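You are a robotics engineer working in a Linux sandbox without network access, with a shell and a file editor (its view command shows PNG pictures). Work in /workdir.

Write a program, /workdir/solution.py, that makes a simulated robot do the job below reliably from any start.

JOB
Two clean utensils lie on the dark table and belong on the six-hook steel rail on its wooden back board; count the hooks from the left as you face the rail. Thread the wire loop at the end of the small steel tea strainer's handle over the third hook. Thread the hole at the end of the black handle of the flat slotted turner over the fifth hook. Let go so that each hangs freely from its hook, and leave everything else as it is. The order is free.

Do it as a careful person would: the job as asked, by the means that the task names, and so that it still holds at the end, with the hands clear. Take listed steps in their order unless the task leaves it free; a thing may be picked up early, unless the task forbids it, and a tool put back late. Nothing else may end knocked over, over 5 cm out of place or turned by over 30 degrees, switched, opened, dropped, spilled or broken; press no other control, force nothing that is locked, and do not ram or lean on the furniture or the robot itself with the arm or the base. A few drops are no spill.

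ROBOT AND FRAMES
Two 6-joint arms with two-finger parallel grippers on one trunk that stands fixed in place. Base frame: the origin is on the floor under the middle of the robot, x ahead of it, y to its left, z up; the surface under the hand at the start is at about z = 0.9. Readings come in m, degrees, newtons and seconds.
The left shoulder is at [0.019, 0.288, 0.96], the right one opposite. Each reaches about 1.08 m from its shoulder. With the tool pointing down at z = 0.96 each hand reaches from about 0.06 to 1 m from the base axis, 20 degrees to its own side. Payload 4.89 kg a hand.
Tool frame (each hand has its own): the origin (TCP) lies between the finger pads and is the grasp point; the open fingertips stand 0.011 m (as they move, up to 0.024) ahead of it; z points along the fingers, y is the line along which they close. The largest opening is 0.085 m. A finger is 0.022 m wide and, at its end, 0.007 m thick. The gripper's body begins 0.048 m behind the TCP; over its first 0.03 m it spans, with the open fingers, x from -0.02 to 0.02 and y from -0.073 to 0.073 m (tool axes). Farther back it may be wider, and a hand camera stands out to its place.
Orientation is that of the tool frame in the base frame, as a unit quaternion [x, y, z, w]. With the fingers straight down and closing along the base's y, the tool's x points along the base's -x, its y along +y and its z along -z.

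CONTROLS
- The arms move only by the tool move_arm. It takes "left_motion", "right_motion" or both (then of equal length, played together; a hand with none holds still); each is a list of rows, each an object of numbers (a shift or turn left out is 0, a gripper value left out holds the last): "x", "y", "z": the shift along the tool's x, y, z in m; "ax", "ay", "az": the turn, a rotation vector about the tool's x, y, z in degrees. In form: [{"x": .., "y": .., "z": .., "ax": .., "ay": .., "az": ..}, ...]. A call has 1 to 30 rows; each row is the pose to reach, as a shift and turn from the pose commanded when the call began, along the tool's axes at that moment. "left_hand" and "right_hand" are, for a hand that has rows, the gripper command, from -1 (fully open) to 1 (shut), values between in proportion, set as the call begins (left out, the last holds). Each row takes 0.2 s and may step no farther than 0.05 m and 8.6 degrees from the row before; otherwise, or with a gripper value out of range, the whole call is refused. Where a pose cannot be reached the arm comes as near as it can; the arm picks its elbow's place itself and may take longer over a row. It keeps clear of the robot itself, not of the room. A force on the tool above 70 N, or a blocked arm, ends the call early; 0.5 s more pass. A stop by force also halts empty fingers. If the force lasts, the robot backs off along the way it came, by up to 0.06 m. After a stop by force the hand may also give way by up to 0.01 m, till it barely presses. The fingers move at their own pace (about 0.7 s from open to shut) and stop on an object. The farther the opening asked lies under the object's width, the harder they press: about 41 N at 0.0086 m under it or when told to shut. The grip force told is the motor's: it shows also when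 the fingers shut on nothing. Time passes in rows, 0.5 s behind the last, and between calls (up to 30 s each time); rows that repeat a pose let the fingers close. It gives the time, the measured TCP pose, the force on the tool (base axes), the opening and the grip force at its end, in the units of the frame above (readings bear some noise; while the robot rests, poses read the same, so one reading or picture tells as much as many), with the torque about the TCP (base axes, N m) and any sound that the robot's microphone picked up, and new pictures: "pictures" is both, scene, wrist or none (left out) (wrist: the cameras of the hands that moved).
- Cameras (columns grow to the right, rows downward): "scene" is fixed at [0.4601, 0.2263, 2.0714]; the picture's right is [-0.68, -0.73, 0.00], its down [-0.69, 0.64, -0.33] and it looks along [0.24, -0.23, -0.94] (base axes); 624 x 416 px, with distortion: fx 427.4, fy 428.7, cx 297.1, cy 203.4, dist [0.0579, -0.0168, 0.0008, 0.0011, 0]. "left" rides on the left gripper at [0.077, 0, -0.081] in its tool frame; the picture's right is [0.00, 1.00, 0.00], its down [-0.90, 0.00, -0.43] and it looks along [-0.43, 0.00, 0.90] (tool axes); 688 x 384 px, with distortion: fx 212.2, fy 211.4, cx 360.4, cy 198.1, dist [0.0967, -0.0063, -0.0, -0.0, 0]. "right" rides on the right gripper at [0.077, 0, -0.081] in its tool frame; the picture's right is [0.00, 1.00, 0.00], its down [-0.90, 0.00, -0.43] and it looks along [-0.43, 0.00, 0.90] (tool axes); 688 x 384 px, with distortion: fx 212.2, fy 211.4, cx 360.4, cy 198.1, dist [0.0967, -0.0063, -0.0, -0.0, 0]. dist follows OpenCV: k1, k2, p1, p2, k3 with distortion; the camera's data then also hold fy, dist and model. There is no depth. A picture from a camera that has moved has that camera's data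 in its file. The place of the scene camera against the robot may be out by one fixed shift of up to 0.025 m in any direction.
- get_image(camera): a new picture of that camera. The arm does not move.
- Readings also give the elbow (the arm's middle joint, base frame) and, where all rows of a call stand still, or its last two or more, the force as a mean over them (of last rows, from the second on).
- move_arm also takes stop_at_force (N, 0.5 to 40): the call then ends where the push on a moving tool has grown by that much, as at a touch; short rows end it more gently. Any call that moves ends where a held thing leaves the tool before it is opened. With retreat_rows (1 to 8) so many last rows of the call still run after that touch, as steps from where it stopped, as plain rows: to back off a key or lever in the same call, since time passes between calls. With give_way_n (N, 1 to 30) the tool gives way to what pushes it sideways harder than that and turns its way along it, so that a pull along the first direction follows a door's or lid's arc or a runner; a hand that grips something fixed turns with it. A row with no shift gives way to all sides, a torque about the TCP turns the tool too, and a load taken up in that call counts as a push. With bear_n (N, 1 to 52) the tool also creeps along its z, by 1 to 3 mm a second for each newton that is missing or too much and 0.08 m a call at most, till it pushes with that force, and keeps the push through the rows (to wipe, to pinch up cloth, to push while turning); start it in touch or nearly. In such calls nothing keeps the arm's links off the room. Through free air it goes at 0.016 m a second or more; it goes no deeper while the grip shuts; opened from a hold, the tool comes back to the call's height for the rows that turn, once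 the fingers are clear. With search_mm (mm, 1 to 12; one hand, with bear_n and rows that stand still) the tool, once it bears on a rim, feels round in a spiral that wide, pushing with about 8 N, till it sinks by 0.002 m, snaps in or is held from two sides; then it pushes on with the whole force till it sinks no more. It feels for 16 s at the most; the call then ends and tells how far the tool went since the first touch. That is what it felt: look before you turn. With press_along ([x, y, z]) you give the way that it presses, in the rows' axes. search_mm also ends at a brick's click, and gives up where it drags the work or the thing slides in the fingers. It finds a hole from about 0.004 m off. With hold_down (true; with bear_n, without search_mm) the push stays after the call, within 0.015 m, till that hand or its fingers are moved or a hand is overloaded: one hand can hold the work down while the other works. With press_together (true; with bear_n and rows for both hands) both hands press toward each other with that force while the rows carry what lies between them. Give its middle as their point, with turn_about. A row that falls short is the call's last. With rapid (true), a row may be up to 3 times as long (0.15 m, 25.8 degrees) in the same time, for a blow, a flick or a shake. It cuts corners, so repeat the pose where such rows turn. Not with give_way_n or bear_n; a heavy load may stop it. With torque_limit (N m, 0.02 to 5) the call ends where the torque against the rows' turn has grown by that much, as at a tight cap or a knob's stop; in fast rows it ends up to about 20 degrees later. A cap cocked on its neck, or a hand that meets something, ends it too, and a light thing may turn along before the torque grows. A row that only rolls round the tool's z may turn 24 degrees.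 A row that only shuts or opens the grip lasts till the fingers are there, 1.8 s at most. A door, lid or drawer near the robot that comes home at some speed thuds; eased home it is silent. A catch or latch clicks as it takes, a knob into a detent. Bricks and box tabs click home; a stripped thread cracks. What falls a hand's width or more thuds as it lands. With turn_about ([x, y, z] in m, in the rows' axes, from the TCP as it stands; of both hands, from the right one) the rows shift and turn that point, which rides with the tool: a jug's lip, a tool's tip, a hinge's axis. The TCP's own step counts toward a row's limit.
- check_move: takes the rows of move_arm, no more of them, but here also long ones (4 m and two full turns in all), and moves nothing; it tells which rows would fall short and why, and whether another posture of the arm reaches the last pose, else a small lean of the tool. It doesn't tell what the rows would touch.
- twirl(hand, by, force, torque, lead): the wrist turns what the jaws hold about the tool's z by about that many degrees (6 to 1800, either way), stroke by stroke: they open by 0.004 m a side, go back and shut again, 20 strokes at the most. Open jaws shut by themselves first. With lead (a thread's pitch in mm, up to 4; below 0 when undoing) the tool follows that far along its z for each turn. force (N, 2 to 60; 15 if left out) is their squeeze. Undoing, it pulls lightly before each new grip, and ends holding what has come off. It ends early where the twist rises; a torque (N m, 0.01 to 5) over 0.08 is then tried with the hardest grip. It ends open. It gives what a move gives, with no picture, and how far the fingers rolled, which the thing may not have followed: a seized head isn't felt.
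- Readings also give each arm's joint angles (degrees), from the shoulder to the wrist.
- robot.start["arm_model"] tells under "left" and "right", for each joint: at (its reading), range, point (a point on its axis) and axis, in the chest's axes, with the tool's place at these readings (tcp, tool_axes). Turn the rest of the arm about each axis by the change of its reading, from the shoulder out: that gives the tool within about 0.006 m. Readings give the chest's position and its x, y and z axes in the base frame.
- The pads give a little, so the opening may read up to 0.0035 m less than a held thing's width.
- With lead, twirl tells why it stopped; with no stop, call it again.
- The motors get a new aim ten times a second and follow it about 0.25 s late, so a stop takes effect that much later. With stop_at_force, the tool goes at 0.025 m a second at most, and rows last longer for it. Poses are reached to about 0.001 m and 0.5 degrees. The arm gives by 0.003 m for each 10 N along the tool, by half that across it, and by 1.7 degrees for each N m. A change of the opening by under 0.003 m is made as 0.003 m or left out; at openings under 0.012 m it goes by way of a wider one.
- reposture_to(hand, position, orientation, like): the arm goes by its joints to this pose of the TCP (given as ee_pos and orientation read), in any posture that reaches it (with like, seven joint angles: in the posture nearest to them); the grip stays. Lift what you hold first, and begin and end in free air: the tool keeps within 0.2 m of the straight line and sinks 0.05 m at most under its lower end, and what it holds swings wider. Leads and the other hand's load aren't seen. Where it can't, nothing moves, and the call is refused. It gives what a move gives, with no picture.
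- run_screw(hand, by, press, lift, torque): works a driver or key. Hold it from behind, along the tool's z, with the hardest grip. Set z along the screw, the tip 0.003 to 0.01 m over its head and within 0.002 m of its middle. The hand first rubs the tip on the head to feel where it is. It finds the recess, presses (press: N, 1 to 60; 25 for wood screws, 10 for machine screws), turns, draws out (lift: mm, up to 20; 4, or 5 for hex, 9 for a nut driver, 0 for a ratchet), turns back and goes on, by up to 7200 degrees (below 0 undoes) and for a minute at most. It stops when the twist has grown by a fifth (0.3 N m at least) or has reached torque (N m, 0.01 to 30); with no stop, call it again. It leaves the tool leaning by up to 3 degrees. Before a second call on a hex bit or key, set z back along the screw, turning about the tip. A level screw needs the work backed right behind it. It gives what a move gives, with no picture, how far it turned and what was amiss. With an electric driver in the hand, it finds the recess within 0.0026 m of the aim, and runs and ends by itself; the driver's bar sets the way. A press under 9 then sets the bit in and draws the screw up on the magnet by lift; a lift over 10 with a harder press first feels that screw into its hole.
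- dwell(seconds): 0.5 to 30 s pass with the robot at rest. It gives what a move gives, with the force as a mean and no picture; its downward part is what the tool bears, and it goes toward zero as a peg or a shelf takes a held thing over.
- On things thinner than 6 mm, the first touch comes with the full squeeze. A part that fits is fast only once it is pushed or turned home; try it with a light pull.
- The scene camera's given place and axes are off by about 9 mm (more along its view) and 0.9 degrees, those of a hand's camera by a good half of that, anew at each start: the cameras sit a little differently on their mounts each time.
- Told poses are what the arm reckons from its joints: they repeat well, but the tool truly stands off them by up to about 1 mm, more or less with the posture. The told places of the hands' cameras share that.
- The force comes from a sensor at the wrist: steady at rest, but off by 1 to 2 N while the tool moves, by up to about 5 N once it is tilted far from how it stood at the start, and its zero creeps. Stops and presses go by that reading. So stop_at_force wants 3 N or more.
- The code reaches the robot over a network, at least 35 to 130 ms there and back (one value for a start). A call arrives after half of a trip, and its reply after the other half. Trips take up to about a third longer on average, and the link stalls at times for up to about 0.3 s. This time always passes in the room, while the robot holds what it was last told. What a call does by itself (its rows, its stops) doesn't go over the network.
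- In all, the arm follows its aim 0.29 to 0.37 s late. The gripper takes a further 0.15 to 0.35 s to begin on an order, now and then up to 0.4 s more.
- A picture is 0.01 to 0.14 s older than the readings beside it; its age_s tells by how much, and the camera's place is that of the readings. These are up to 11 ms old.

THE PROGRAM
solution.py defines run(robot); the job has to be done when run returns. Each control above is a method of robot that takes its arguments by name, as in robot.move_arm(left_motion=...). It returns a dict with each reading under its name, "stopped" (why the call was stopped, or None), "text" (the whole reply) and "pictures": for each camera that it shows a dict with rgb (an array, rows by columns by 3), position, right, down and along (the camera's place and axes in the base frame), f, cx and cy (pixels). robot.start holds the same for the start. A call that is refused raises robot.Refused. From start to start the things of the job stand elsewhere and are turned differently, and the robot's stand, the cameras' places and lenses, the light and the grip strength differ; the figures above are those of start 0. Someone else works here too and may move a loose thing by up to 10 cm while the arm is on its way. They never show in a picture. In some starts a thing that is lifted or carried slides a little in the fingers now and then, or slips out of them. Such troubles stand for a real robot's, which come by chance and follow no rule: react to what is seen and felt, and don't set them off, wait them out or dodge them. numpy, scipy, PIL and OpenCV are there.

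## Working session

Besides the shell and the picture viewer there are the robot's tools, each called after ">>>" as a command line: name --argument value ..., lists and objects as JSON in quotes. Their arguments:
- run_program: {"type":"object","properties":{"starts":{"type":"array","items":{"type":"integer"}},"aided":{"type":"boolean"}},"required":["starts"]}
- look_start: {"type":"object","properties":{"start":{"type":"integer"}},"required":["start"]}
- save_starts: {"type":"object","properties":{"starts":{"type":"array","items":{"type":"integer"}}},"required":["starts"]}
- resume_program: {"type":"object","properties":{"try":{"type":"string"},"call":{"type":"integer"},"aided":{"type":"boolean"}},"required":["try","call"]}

Start 0 reads:
time: 0.0
left_ee_pos: [0.3351, 0.1956, 1.4352]
left_orientation: [-0.001, 1.0, 0.0, 0.0]
left_contact_force: [0.0, 0.0, 0.0]
left_ft_torque: [0.0, 0.0, 0.0]
left_grip_width: 0.0851
left_gripper_force: 0.1
left_joint angles: [17.1, -4.2, 0.0, 45.8, 41.6, 90.0, 17.1]
left_elbow: [0.0281, 0.4219, 1.384]
right_ee_pos: [0.3618, -0.1404, 1.4564]
right_orientation: [0.001, 1.0, 0.001, 0.001]
right_contact_force: [0.0, 0.0, 0.0]
right_ft_torque: [0.0, 0.0, 0.0]
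right_grip_width: 0.0851
right_gripper_force: 0.0
right_joint angles: [23.7, 7.8, 0.0, 28.1, 36.1, 90.0, 23.8]
right_elbow: [0.11, -0.3899, 1.3812]
chest position: [0.0, -0.0001, 0.96]
chest axes: [[1.0, 0.0003, 0.0], [-0.0003, 1.0, 0.0], [0.0, 0.0, 1.0]]
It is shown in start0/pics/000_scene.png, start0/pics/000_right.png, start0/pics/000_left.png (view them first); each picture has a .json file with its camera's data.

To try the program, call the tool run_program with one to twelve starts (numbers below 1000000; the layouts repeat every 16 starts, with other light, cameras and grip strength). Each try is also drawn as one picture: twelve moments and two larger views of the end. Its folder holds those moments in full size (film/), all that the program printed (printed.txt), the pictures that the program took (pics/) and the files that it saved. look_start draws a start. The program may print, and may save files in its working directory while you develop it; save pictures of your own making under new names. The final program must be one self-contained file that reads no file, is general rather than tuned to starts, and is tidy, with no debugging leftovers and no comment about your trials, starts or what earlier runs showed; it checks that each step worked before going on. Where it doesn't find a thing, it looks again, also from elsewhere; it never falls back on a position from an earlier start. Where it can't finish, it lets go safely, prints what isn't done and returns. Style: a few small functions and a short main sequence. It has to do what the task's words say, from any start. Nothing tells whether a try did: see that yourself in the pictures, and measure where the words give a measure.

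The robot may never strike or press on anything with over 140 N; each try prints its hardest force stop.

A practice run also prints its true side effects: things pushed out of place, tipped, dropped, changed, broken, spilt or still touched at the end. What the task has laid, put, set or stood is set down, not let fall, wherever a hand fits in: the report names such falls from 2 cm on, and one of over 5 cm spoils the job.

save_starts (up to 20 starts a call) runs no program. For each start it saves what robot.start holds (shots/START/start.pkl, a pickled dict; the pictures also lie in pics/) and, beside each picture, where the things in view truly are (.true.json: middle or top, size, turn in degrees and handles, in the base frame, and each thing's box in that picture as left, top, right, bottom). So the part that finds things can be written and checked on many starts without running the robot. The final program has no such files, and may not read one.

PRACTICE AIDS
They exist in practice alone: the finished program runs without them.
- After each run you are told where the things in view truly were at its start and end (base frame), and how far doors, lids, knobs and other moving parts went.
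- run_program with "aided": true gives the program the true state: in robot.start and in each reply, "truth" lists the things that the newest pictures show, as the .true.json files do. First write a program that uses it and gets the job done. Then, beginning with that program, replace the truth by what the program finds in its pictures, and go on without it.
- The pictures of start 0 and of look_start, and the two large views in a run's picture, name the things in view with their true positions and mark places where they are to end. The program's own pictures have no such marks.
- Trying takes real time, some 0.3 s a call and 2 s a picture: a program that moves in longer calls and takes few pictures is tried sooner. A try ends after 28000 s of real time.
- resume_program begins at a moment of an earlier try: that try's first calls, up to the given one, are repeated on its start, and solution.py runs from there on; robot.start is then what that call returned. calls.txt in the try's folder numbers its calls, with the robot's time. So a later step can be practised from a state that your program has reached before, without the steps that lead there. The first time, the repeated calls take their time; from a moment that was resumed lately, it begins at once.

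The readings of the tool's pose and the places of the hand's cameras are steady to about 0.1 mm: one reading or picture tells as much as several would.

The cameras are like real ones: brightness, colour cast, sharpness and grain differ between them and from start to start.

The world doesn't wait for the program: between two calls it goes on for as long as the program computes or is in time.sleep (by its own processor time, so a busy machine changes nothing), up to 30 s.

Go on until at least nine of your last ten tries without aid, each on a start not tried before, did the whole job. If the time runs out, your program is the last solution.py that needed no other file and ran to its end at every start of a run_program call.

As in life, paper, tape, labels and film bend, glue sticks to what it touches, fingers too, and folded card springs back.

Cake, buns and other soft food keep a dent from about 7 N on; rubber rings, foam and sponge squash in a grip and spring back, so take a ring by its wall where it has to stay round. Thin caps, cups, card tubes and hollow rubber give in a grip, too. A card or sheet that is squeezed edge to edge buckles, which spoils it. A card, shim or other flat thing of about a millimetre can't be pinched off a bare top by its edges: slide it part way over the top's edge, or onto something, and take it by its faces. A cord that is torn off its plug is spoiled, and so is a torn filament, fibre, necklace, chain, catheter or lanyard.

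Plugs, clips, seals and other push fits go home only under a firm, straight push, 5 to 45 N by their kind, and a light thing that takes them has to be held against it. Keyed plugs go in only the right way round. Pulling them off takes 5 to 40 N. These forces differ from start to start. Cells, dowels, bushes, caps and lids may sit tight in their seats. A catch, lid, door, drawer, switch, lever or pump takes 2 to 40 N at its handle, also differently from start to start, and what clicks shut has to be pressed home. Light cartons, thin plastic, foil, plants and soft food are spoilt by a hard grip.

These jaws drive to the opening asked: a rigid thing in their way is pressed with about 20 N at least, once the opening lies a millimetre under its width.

```bash
cd /workdir && ls -laR . | head -50 && for f in start0/pics/*.json; do echo $f; cat $f; echo; done; nproc; free -g; python3 -c "import numpy, scipy, cv2, PIL; print(numpy.__version__, scipy.__version__, cv2.__version__, PIL.__version__)"
```

```text
.:
total 16
drwxr-xr-x  4 agent agent 4096 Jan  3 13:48 .
drwxr-xr-x 22 root  root  4096 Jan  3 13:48 ..
drwxr-xr-x  2 agent agent 4096 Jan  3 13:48 pics
drwxr-xr-x  3 agent agent 4096 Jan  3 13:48 start0

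./pics:
total 8
drwxr-xr-x 2 agent agent 4096 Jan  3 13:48 .
drwxr-xr-x 4 agent agent 4096 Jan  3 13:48 ..

./start0:
total 12
drwxr-xr-x 3 agent agent 4096 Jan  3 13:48 .
drwxr-xr-x 4 agent agent 4096 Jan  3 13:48 ..
drwxr-xr-x 2 agent agent 4096 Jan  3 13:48 pics

./start0/pics:
total 1136
drwxr-xr-x 2 agent agent   4096 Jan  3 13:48 .
drwxr-xr-x 3 agent agent   4096 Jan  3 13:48 ..
-rw-r--r-- 1 agent agent    265 Jan  1  1970 000_left.json
-rw-r--r-- 1 agent agent 337284 Jan  1  1970 000_left.png
-rw-r--r-- 1 agent agent    268 Jan  1  1970 000_right.json
-rw-r--r-- 1 agent agent 398761 Jan  1  1970 000_right.png
-rw-r--r-- 1 agent agent    276 Jan  1  1970 000_scene.json
-rw-r--r-- 1 agent agent 401080 Jan  1  1970 000_scene.png
start0/pics/000_left.json
{"position": [0.2596, 0.1947, 1.5175], "right": [-0.0025, 1.0, 0.0001], "down": [0.9028, 0.0022, 0.43], "along": [0.43, 0.0012, -0.9028], "f": 212.2, "cx": 360.4, "cy": 198.1, "fy": 211.4, "dist": [0.0967, -0.0063, -0.0, -0.0, 0], "model": "radial", "age_s": 0.017}
start0/pics/000_right.json
{"position": [0.2836, -0.1403, 1.5373], "right": [-0.0, 1.0, 0.0017], "down": [0.9022, -0.0007, 0.4314], "along": [0.4314, 0.0015, -0.9022], "f": 212.2, "cx": 360.4, "cy": 198.1, "fy": 211.4, "dist": [0.0967, -0.0063, -0.0, -0.0, 0], "model": "radial", "age_s": 0.046}
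start0/pics/000_scene.json
{"position": [0.4601, 0.2263, 2.0714], "right": [-0.6784, -0.7347, 0.0], "down": [-0.6927, 0.6397, -0.333], "along": [0.2447, -0.2259, -0.9429], "f": 427.4, "cx": 297.1, "cy": 203.4, "fy": 428.7, "dist": [0.0579, -0.0168, 0.0008, 0.0011, 0], "model": "radial", "age_s": 0.084}
2
               total        used        free      shared  buff/cache   available
Mem:               3           0           3           0           0           3
Swap:              0           0           0
2.3.5 1.16.1 4.12.0 12.3.0
```

View /workdir/start0/pics/000_scene.png

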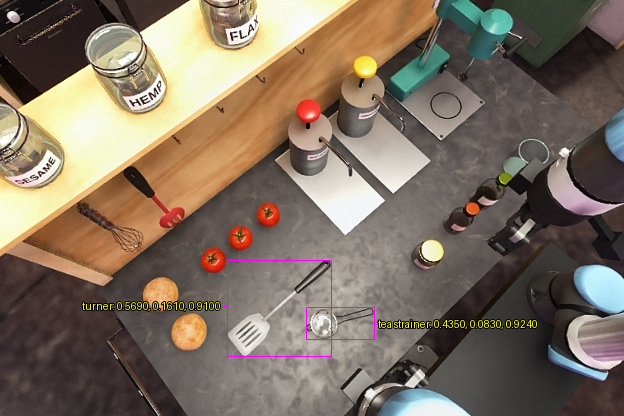

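View /workdir/start0/pics/000_right.png

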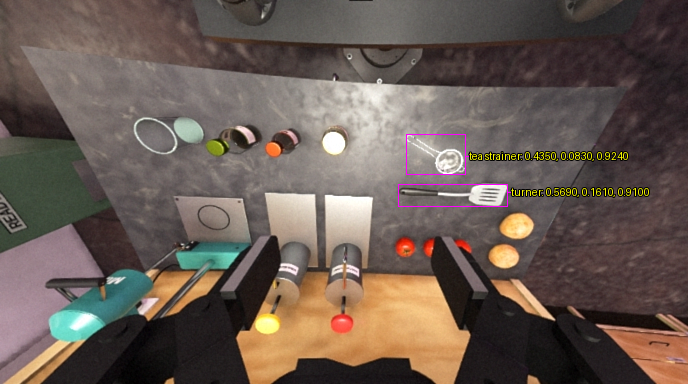

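View /workdir/start0/pics/000_left.png

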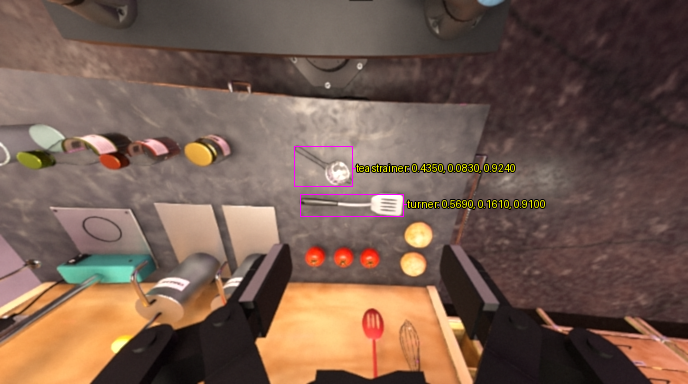

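>>> save_starts --starts '[0,1,2,3,4,5,6,7,8,9,10,11,12,13,14,15]'

```text
shots/0: start.pkl, pics/000_scene.true.json, pics/000_right.true.json, pics/000_left.true.json
shots/1: start.pkl, pics/000_scene.true.json, pics/000_right.true.json, pics/000_left.true.json
shots/2: start.pkl, pics/000_scene.true.json, pics/000_right.true.json, pics/000_left.true.json
shots/3: start.pkl, pics/000_scene.true.json, pics/000_right.true.json, pics/000_left.true.json
shots/4: start.pkl, pics/000_scene.true.json, pics/000_right.true.json, pics/000_left.true.json
start 5: the simulator could not run this start; take another
shots/6: start.pkl, pics/000_scene.true.json, pics/000_right.true.json, pics/000_left.true.json
shots/7: start.pkl, pics/000_scene.true.json, pics/000_right.true.json, pics/000_left.true.json
shots/8: start.pkl, pics/000_scene.true.json, pics/000_right.true.json, pics/000_left.true.json
shots/9: start.pkl, pics/000_scene.true.json, pics/000_right.true.json, pics/000_left.true.json
shots/10: start.pkl, pics/000_scene.true.json, pics/000_right.true.json, pics/000_left.true.json
shots/11: start.pkl, pics/000_scene.true.json, pics/000_right.true.json, pics/000_left.true.json
shots/12: start.pkl, pics/000_scene.true.json, pics/000_right.true.json, pics/000_left.true.json
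shots/13: start.pkl, pics/000_scene.true.json, pics/000_right.true.json, pics/000_left.true.json
start 14: the simulator could not run this start; take another
shots/15: start.pkl, pics/000_scene.true.json, pics/000_right.true.json, pics/000_left.true.json
```

>>> look_start --start 1

```text
time: 0.0
left_ee_pos: [0.3208, 0.2183, 1.4349]
left_orientation: [-0.001, 1.0, -0.001, 0.0]
left_contact_force: [0.0, 0.0, 0.0]
left_ft_torque: [0.0, 0.0, 0.0]
left_grip_width: 0.0852
left_gripper_force: 0.0
left_joint angles: [13.7, -7.6, 0.0, 48.6, 41.0, 89.9, 13.8]
left_elbow: [0.004, 0.4269, 1.3809]
right_ee_pos: [0.3652, -0.1287, 1.4344]
right_orientation: [-0.001, 1.0, 0.001, 0.0]
right_contact_force: [0.0, 0.0, 0.0]
right_ft_torque: [0.0, 0.0, 0.0]
right_grip_width: 0.0852
right_gripper_force: 0.0
right_joint angles: [25.1, 5.4, 0.0, 36.1, 41.5, 89.9, 25.0]
right_elbow: [0.093, -0.397, 1.3829]
chest position: [0.0001, 0.0001, 0.9599]
chest axes: [[1.0, 0.0002, 0.0], [-0.0002, 1.0, 0.0], [0.0, 0.0, 1.0]]
pictures: runs/002_start1/pics/000_scene.png, runs/002_start1/pics/000_right.png, runs/002_start1/pics/000_left.png
```

```bash
cd /workdir && ls -R shots/0 runs && cat shots/0/pics/000_scene.true.json && echo && cat shots/0/pics/000_left.true.json && python3 -c "
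import pickle
s=pickle.load(open('shots/0/start.pkl','rb'))
for k,v in s.items():
    if k=='pictures':
        for c,p in v.items():
            print(c,{kk:(vv if kk!='rgb' else vv.shape) for kk,vv in p.items()})
    else: print(k,':',v)
"
```

```text
runs:
002_start1

runs/002_start1:
pics

runs/002_start1/pics:
000_left.json
000_left.png
000_right.json
000_right.png
000_scene.json
000_scene.png

shots/0:
pics
start.pkl

shots/0/pics:
000_left.json
000_left.png
000_left.true.json
000_right.json
000_right.png
000_right.true.json
000_scene.json
000_scene.png
000_scene.true.json
{"time_s": 0.0, "things": [{"name": "tea strainer", "centre": [0.435, 0.083, 0.924], "size": [0.184, 0.065, 0.047], "yaw": 61.0, "tilt": 0, "foot_top_z": [0.9, 0.947], "handles": [[0.416, 0.047, 0.914]], "box": [306, 307, 374, 339]}, {"name": "third utensil rail hook", "top": [0.874, 0.129, 1.365], "size": [0.008, 0.015], "yaw": -92.0}, {"name": "turner", "centre": [0.569, 0.161, 0.91], "size": [0.327, 0.077, 0.019], "yaw": 88.0, "tilt": 0, "foot_top_z": [0.9, 0.919], "handles": [[0.565, 0.056, 0.909]], "box": [227, 260, 331, 356]}, {"name": "fifth utensil rail hook", "top": [0.866, -0.071, 1.365], "size": [0.008, 0.015], "yaw": -92.0}]}
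{"time_s": 0.0, "things": [{"name": "tea strainer", "centre": [0.435, 0.083, 0.924], "size": [0.184, 0.065, 0.047], "yaw": 61.0, "tilt": 0, "foot_top_z": [0.9, 0.947], "handles": [[0.416, 0.047, 0.914]], "box": [294, 146, 352, 186]}, {"name": "third utensil rail hook", "top": [0.874, 0.129, 1.365], "size": [0.008, 0.015], "yaw": -92.0}, {"name": "turner", "centre": [0.569, 0.161, 0.91], "size": [0.327, 0.077, 0.019], "yaw": 88.0, "tilt": 0, "foot_top_z": [0.9, 0.919], "handles": [[0.565, 0.056, 0.909]], "box": [300, 194, 403, 216]}, {"name": "fifth utensil rail hook", "top": [0.866, -0.071, 1.365], "size": [0.008, 0.015], "yaw": -92.0}]}stopped : None
text : time: 0.0
left_ee_pos: [0.3351, 0.1956, 1.4352]
left_orientation: [-0.001, 1.0, 0.0, 0.0]
left_contact_force: [0.0, 0.0, 0.0]
left_ft_torque: [0.0, 0.0, 0.0]
left_grip_width: 0.0851
left_gripper_force: 0.1
left_joint angles: [17.1, -4.2, 0.0, 45.8, 41.6, 90.0, 17.1]
left_elbow: [0.0281, 0.4219, 1.384]
right_ee_pos: [0.3618, -0.1404, 1.4564]
right_orientation: [0.001, 1.0, 0.001, 0.001]
right_contact_force: [0.0, 0.0, 0.0]
right_ft_torque: [0.0, 0.0, 0.0]
right_grip_width: 0.0851
right_gripper_force: 0.0
right_joint angles: [23.7, 7.8, 0.0, 28.1, 36.1, 90.0, 23.8]
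right_elbow: [0.11, -0.3899, 1.3812]
chest position: [0.0, -0.0001, 0.96]
chest axes: [[1.0, 0.0003, 0.0], [-0.0003, 1.0, 0.0], [0.0, 0.0, 1.0]]
time : 0.0
left_ee_pos : [0.3351, 0.1956, 1.4352]
left_orientation : [-0.001, 1.0, 0.0, 0.0]
left_contact_force : [0.0, 0.0, 0.0]
left_ft_torque : [0.0, 0.0, 0.0]
left_grip_width : 0.0851
left_gripper_force : 0.1
left_joint angles : [17.1, -4.2, 0.0, 45.8, 41.6, 90.0, 17.1]
left_elbow : [0.0281, 0.4219, 1.384]
right_ee_pos : [0.3618, -0.1404, 1.4564]
right_orientation : [0.001, 1.0, 0.001, 0.001]
right_contact_force : [0.0, 0.0, 0.0]
right_ft_torque : [0.0, 0.0, 0.0]
right_grip_width : 0.0851
right_gripper_force : 0.0
right_joint angles : [23.7, 7.8, 0.0, 28.1, 36.1, 90.0, 23.8]
right_elbow : [0.11, -0.3899, 1.3812]
chest position : [0.0, -0.0001, 0.96]
chest axes : [[1.0, 0.0003, 0.0], [-0.0003, 1.0, 0.0], [0.0, 0.0, 1.0]]
scene {'position': array([0.4601, 0.2263, 2.0714]), 'right': array([-0.6784, -0.7347,  0.    ]), 'down': array([-0.6927,  0.6397, -0.333 ]), 'along': array([ 0.2447, -0.2259, -0.9429]), 'f': 427.4, 'cx': 297.1, 'cy': 203.4, 'fy': 428.7, 'dist': array([ 0.0579, -0.0168,  0.0008,  0.0011,  0.    ]), 'model': 'radial', 'age_s': 0.084, 'rgb': (416, 624, 3)}
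right {'position': array([ 0.2836, -0.1403,  1.5373]), 'right': array([-0.    ,  1.    ,  0.0017]), 'down': array([ 9.022e-01, -7.000e-04,  4.314e-01]), 'along': array([ 0.4314,  0.0015, -0.9022]), 'f': 212.2, 'cx': 360.4, 'cy': 198.1, 'fy': 211.4, 'dist': array([ 0.0967, -0.0063, -0.    , -0.    ,  0.    ]), 'model': 'radial', 'age_s': 0.046, 'rgb': (384, 688, 3)}
left {'position': array([0.2596, 0.1947, 1.5175]), 'right': array([-2.5e-03,  1.0e+00,  1.0e-04]), 'down': array([0.9028, 0.0022, 0.43  ]), 'along': array([ 0.43  ,  0.0012, -0.9028]), 'f': 212.2, 'cx': 360.4, 'cy': 198.1, 'fy': 211.4, 'dist': array([ 0.0967, -0.0063, -0.    , -0.    ,  0.    ]), 'model': 'radial', 'age_s': 0.017, 'rgb': (384, 688, 3)}
arm_model : {'left': {'at': [17.07, -4.22, 0.0, 45.75, 41.59, 90.0, 17.14], 'range': [[-170.0, 170.0], [-95.0, 112.0], [0.0, 0.0], [2.0, 164.0], [-66.0, 273.0], [-170.0, 170.0], [-175.0, 175.0]], 'point': [[0.06, 0.42, 0.0], [0.0195, 0.2881, 0.0], [0.0195, 0.2881, 0.0], [0.0281, 0.4225, 0.4238], [0.2766, 0.3462, 0.7173], [0.2393, 0.2248, 0.7173], [0.3349, 0.1954, 0.6174]], 'axis': [[0.0, 0.0, -1.0], [0.2936, 0.9559, 0.0], [0.0, 0.0, 0.0], [0.2936, 0.9559, 0.0], [-0.2936, -0.9559, 0.0], [0.9559, -0.2936, 0.0009], [-0.0008, 0.0003, 1.0]], 'slides': [False, False, False, False, False, False, False], 'tcp': [0.3351, 0.1953, 0.4753], 'tool_axes': [[-1.0, -0.0012, -0.0008], [-0.0012, 1.0, -0.0003], [0.0008, -0.0003, -1.0]]}, 'right': {'at': [23.73, 7.84, 0.0, 28.15, 36.11, 89.96, 23.8], 'range': [[-170.0, 170.0], [-95.0, 112.0], [0.0, 0.0], [2.0, 164.0], [-66.0, 273.0], [-170.0, 170.0], [-175.0, 175.0]], 'point': [[0.06, -0.42, 0.0], [0.0045, -0.2937, 0.0], [0.0045, -0.2937, 0.0], [0.1103, -0.3903, 0.421], [0.3212, -0.2976, 0.7382], [0.27, -0.1813, 0.7382], [0.3618, -0.1409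, 0.6384]], 'axis': [[0.0, 0.0, 1.0], [-0.4024, 0.9155, 0.0], [0.0, 0.0, 0.0], [-0.4024, 0.9155, 0.0], [0.4024, -0.9155, 0.0], [-0.9155, -0.4024, -0.0021], [0.0016, 0.0016, -1.0]], 'slides': [False, False, False, False, False, False, False], 'tcp': [0.362, -0.1407, 0.4964], 'tool_axes': [[-1.0, 0.0012, -0.0016], [0.0012, 1.0, 0.0016], [0.0016, 0.0016, -1.0]]}}
```

```bash
cd /workdir && mkdir -p view && python3 -c "
import cv2, numpy as np, glob
ids=[0,1,2,3,4,6,7,8,9,10,11,12,13,15]
for k in range(0,len(ids),6):
    ims=[]
    for i in ids[k:k+6]:
        im=cv2.imread(f'shots/{i}/pics/000_scene.png')
        print(i,im.shape)
        im=cv2.resize(im,(624,416))
        cv2.putText(im,str(i),(5,25),0,1,(0,255,0),2)
        ims.append(im)
    while len(ims)<6: ims.append(ims[0]*0)
    cv2.imwrite(f'view/scenes{k//6}.png',np.vstack([np.hstack(ims[j:j+2]) for j in (0,2,4)]))
"
```

```text
0 (416, 624, 3)
1 (416, 624, 3)
2 (416, 624, 3)
3 (416, 624, 3)
4 (416, 624, 3)
6 (416, 624, 3)
7 (416, 624, 3)
8 (416, 624, 3)
9 (416, 624, 3)
10 (416, 624, 3)
11 (416, 624, 3)
12 (416, 624, 3)
13 (416, 624, 3)
15 (416, 624, 3)
```

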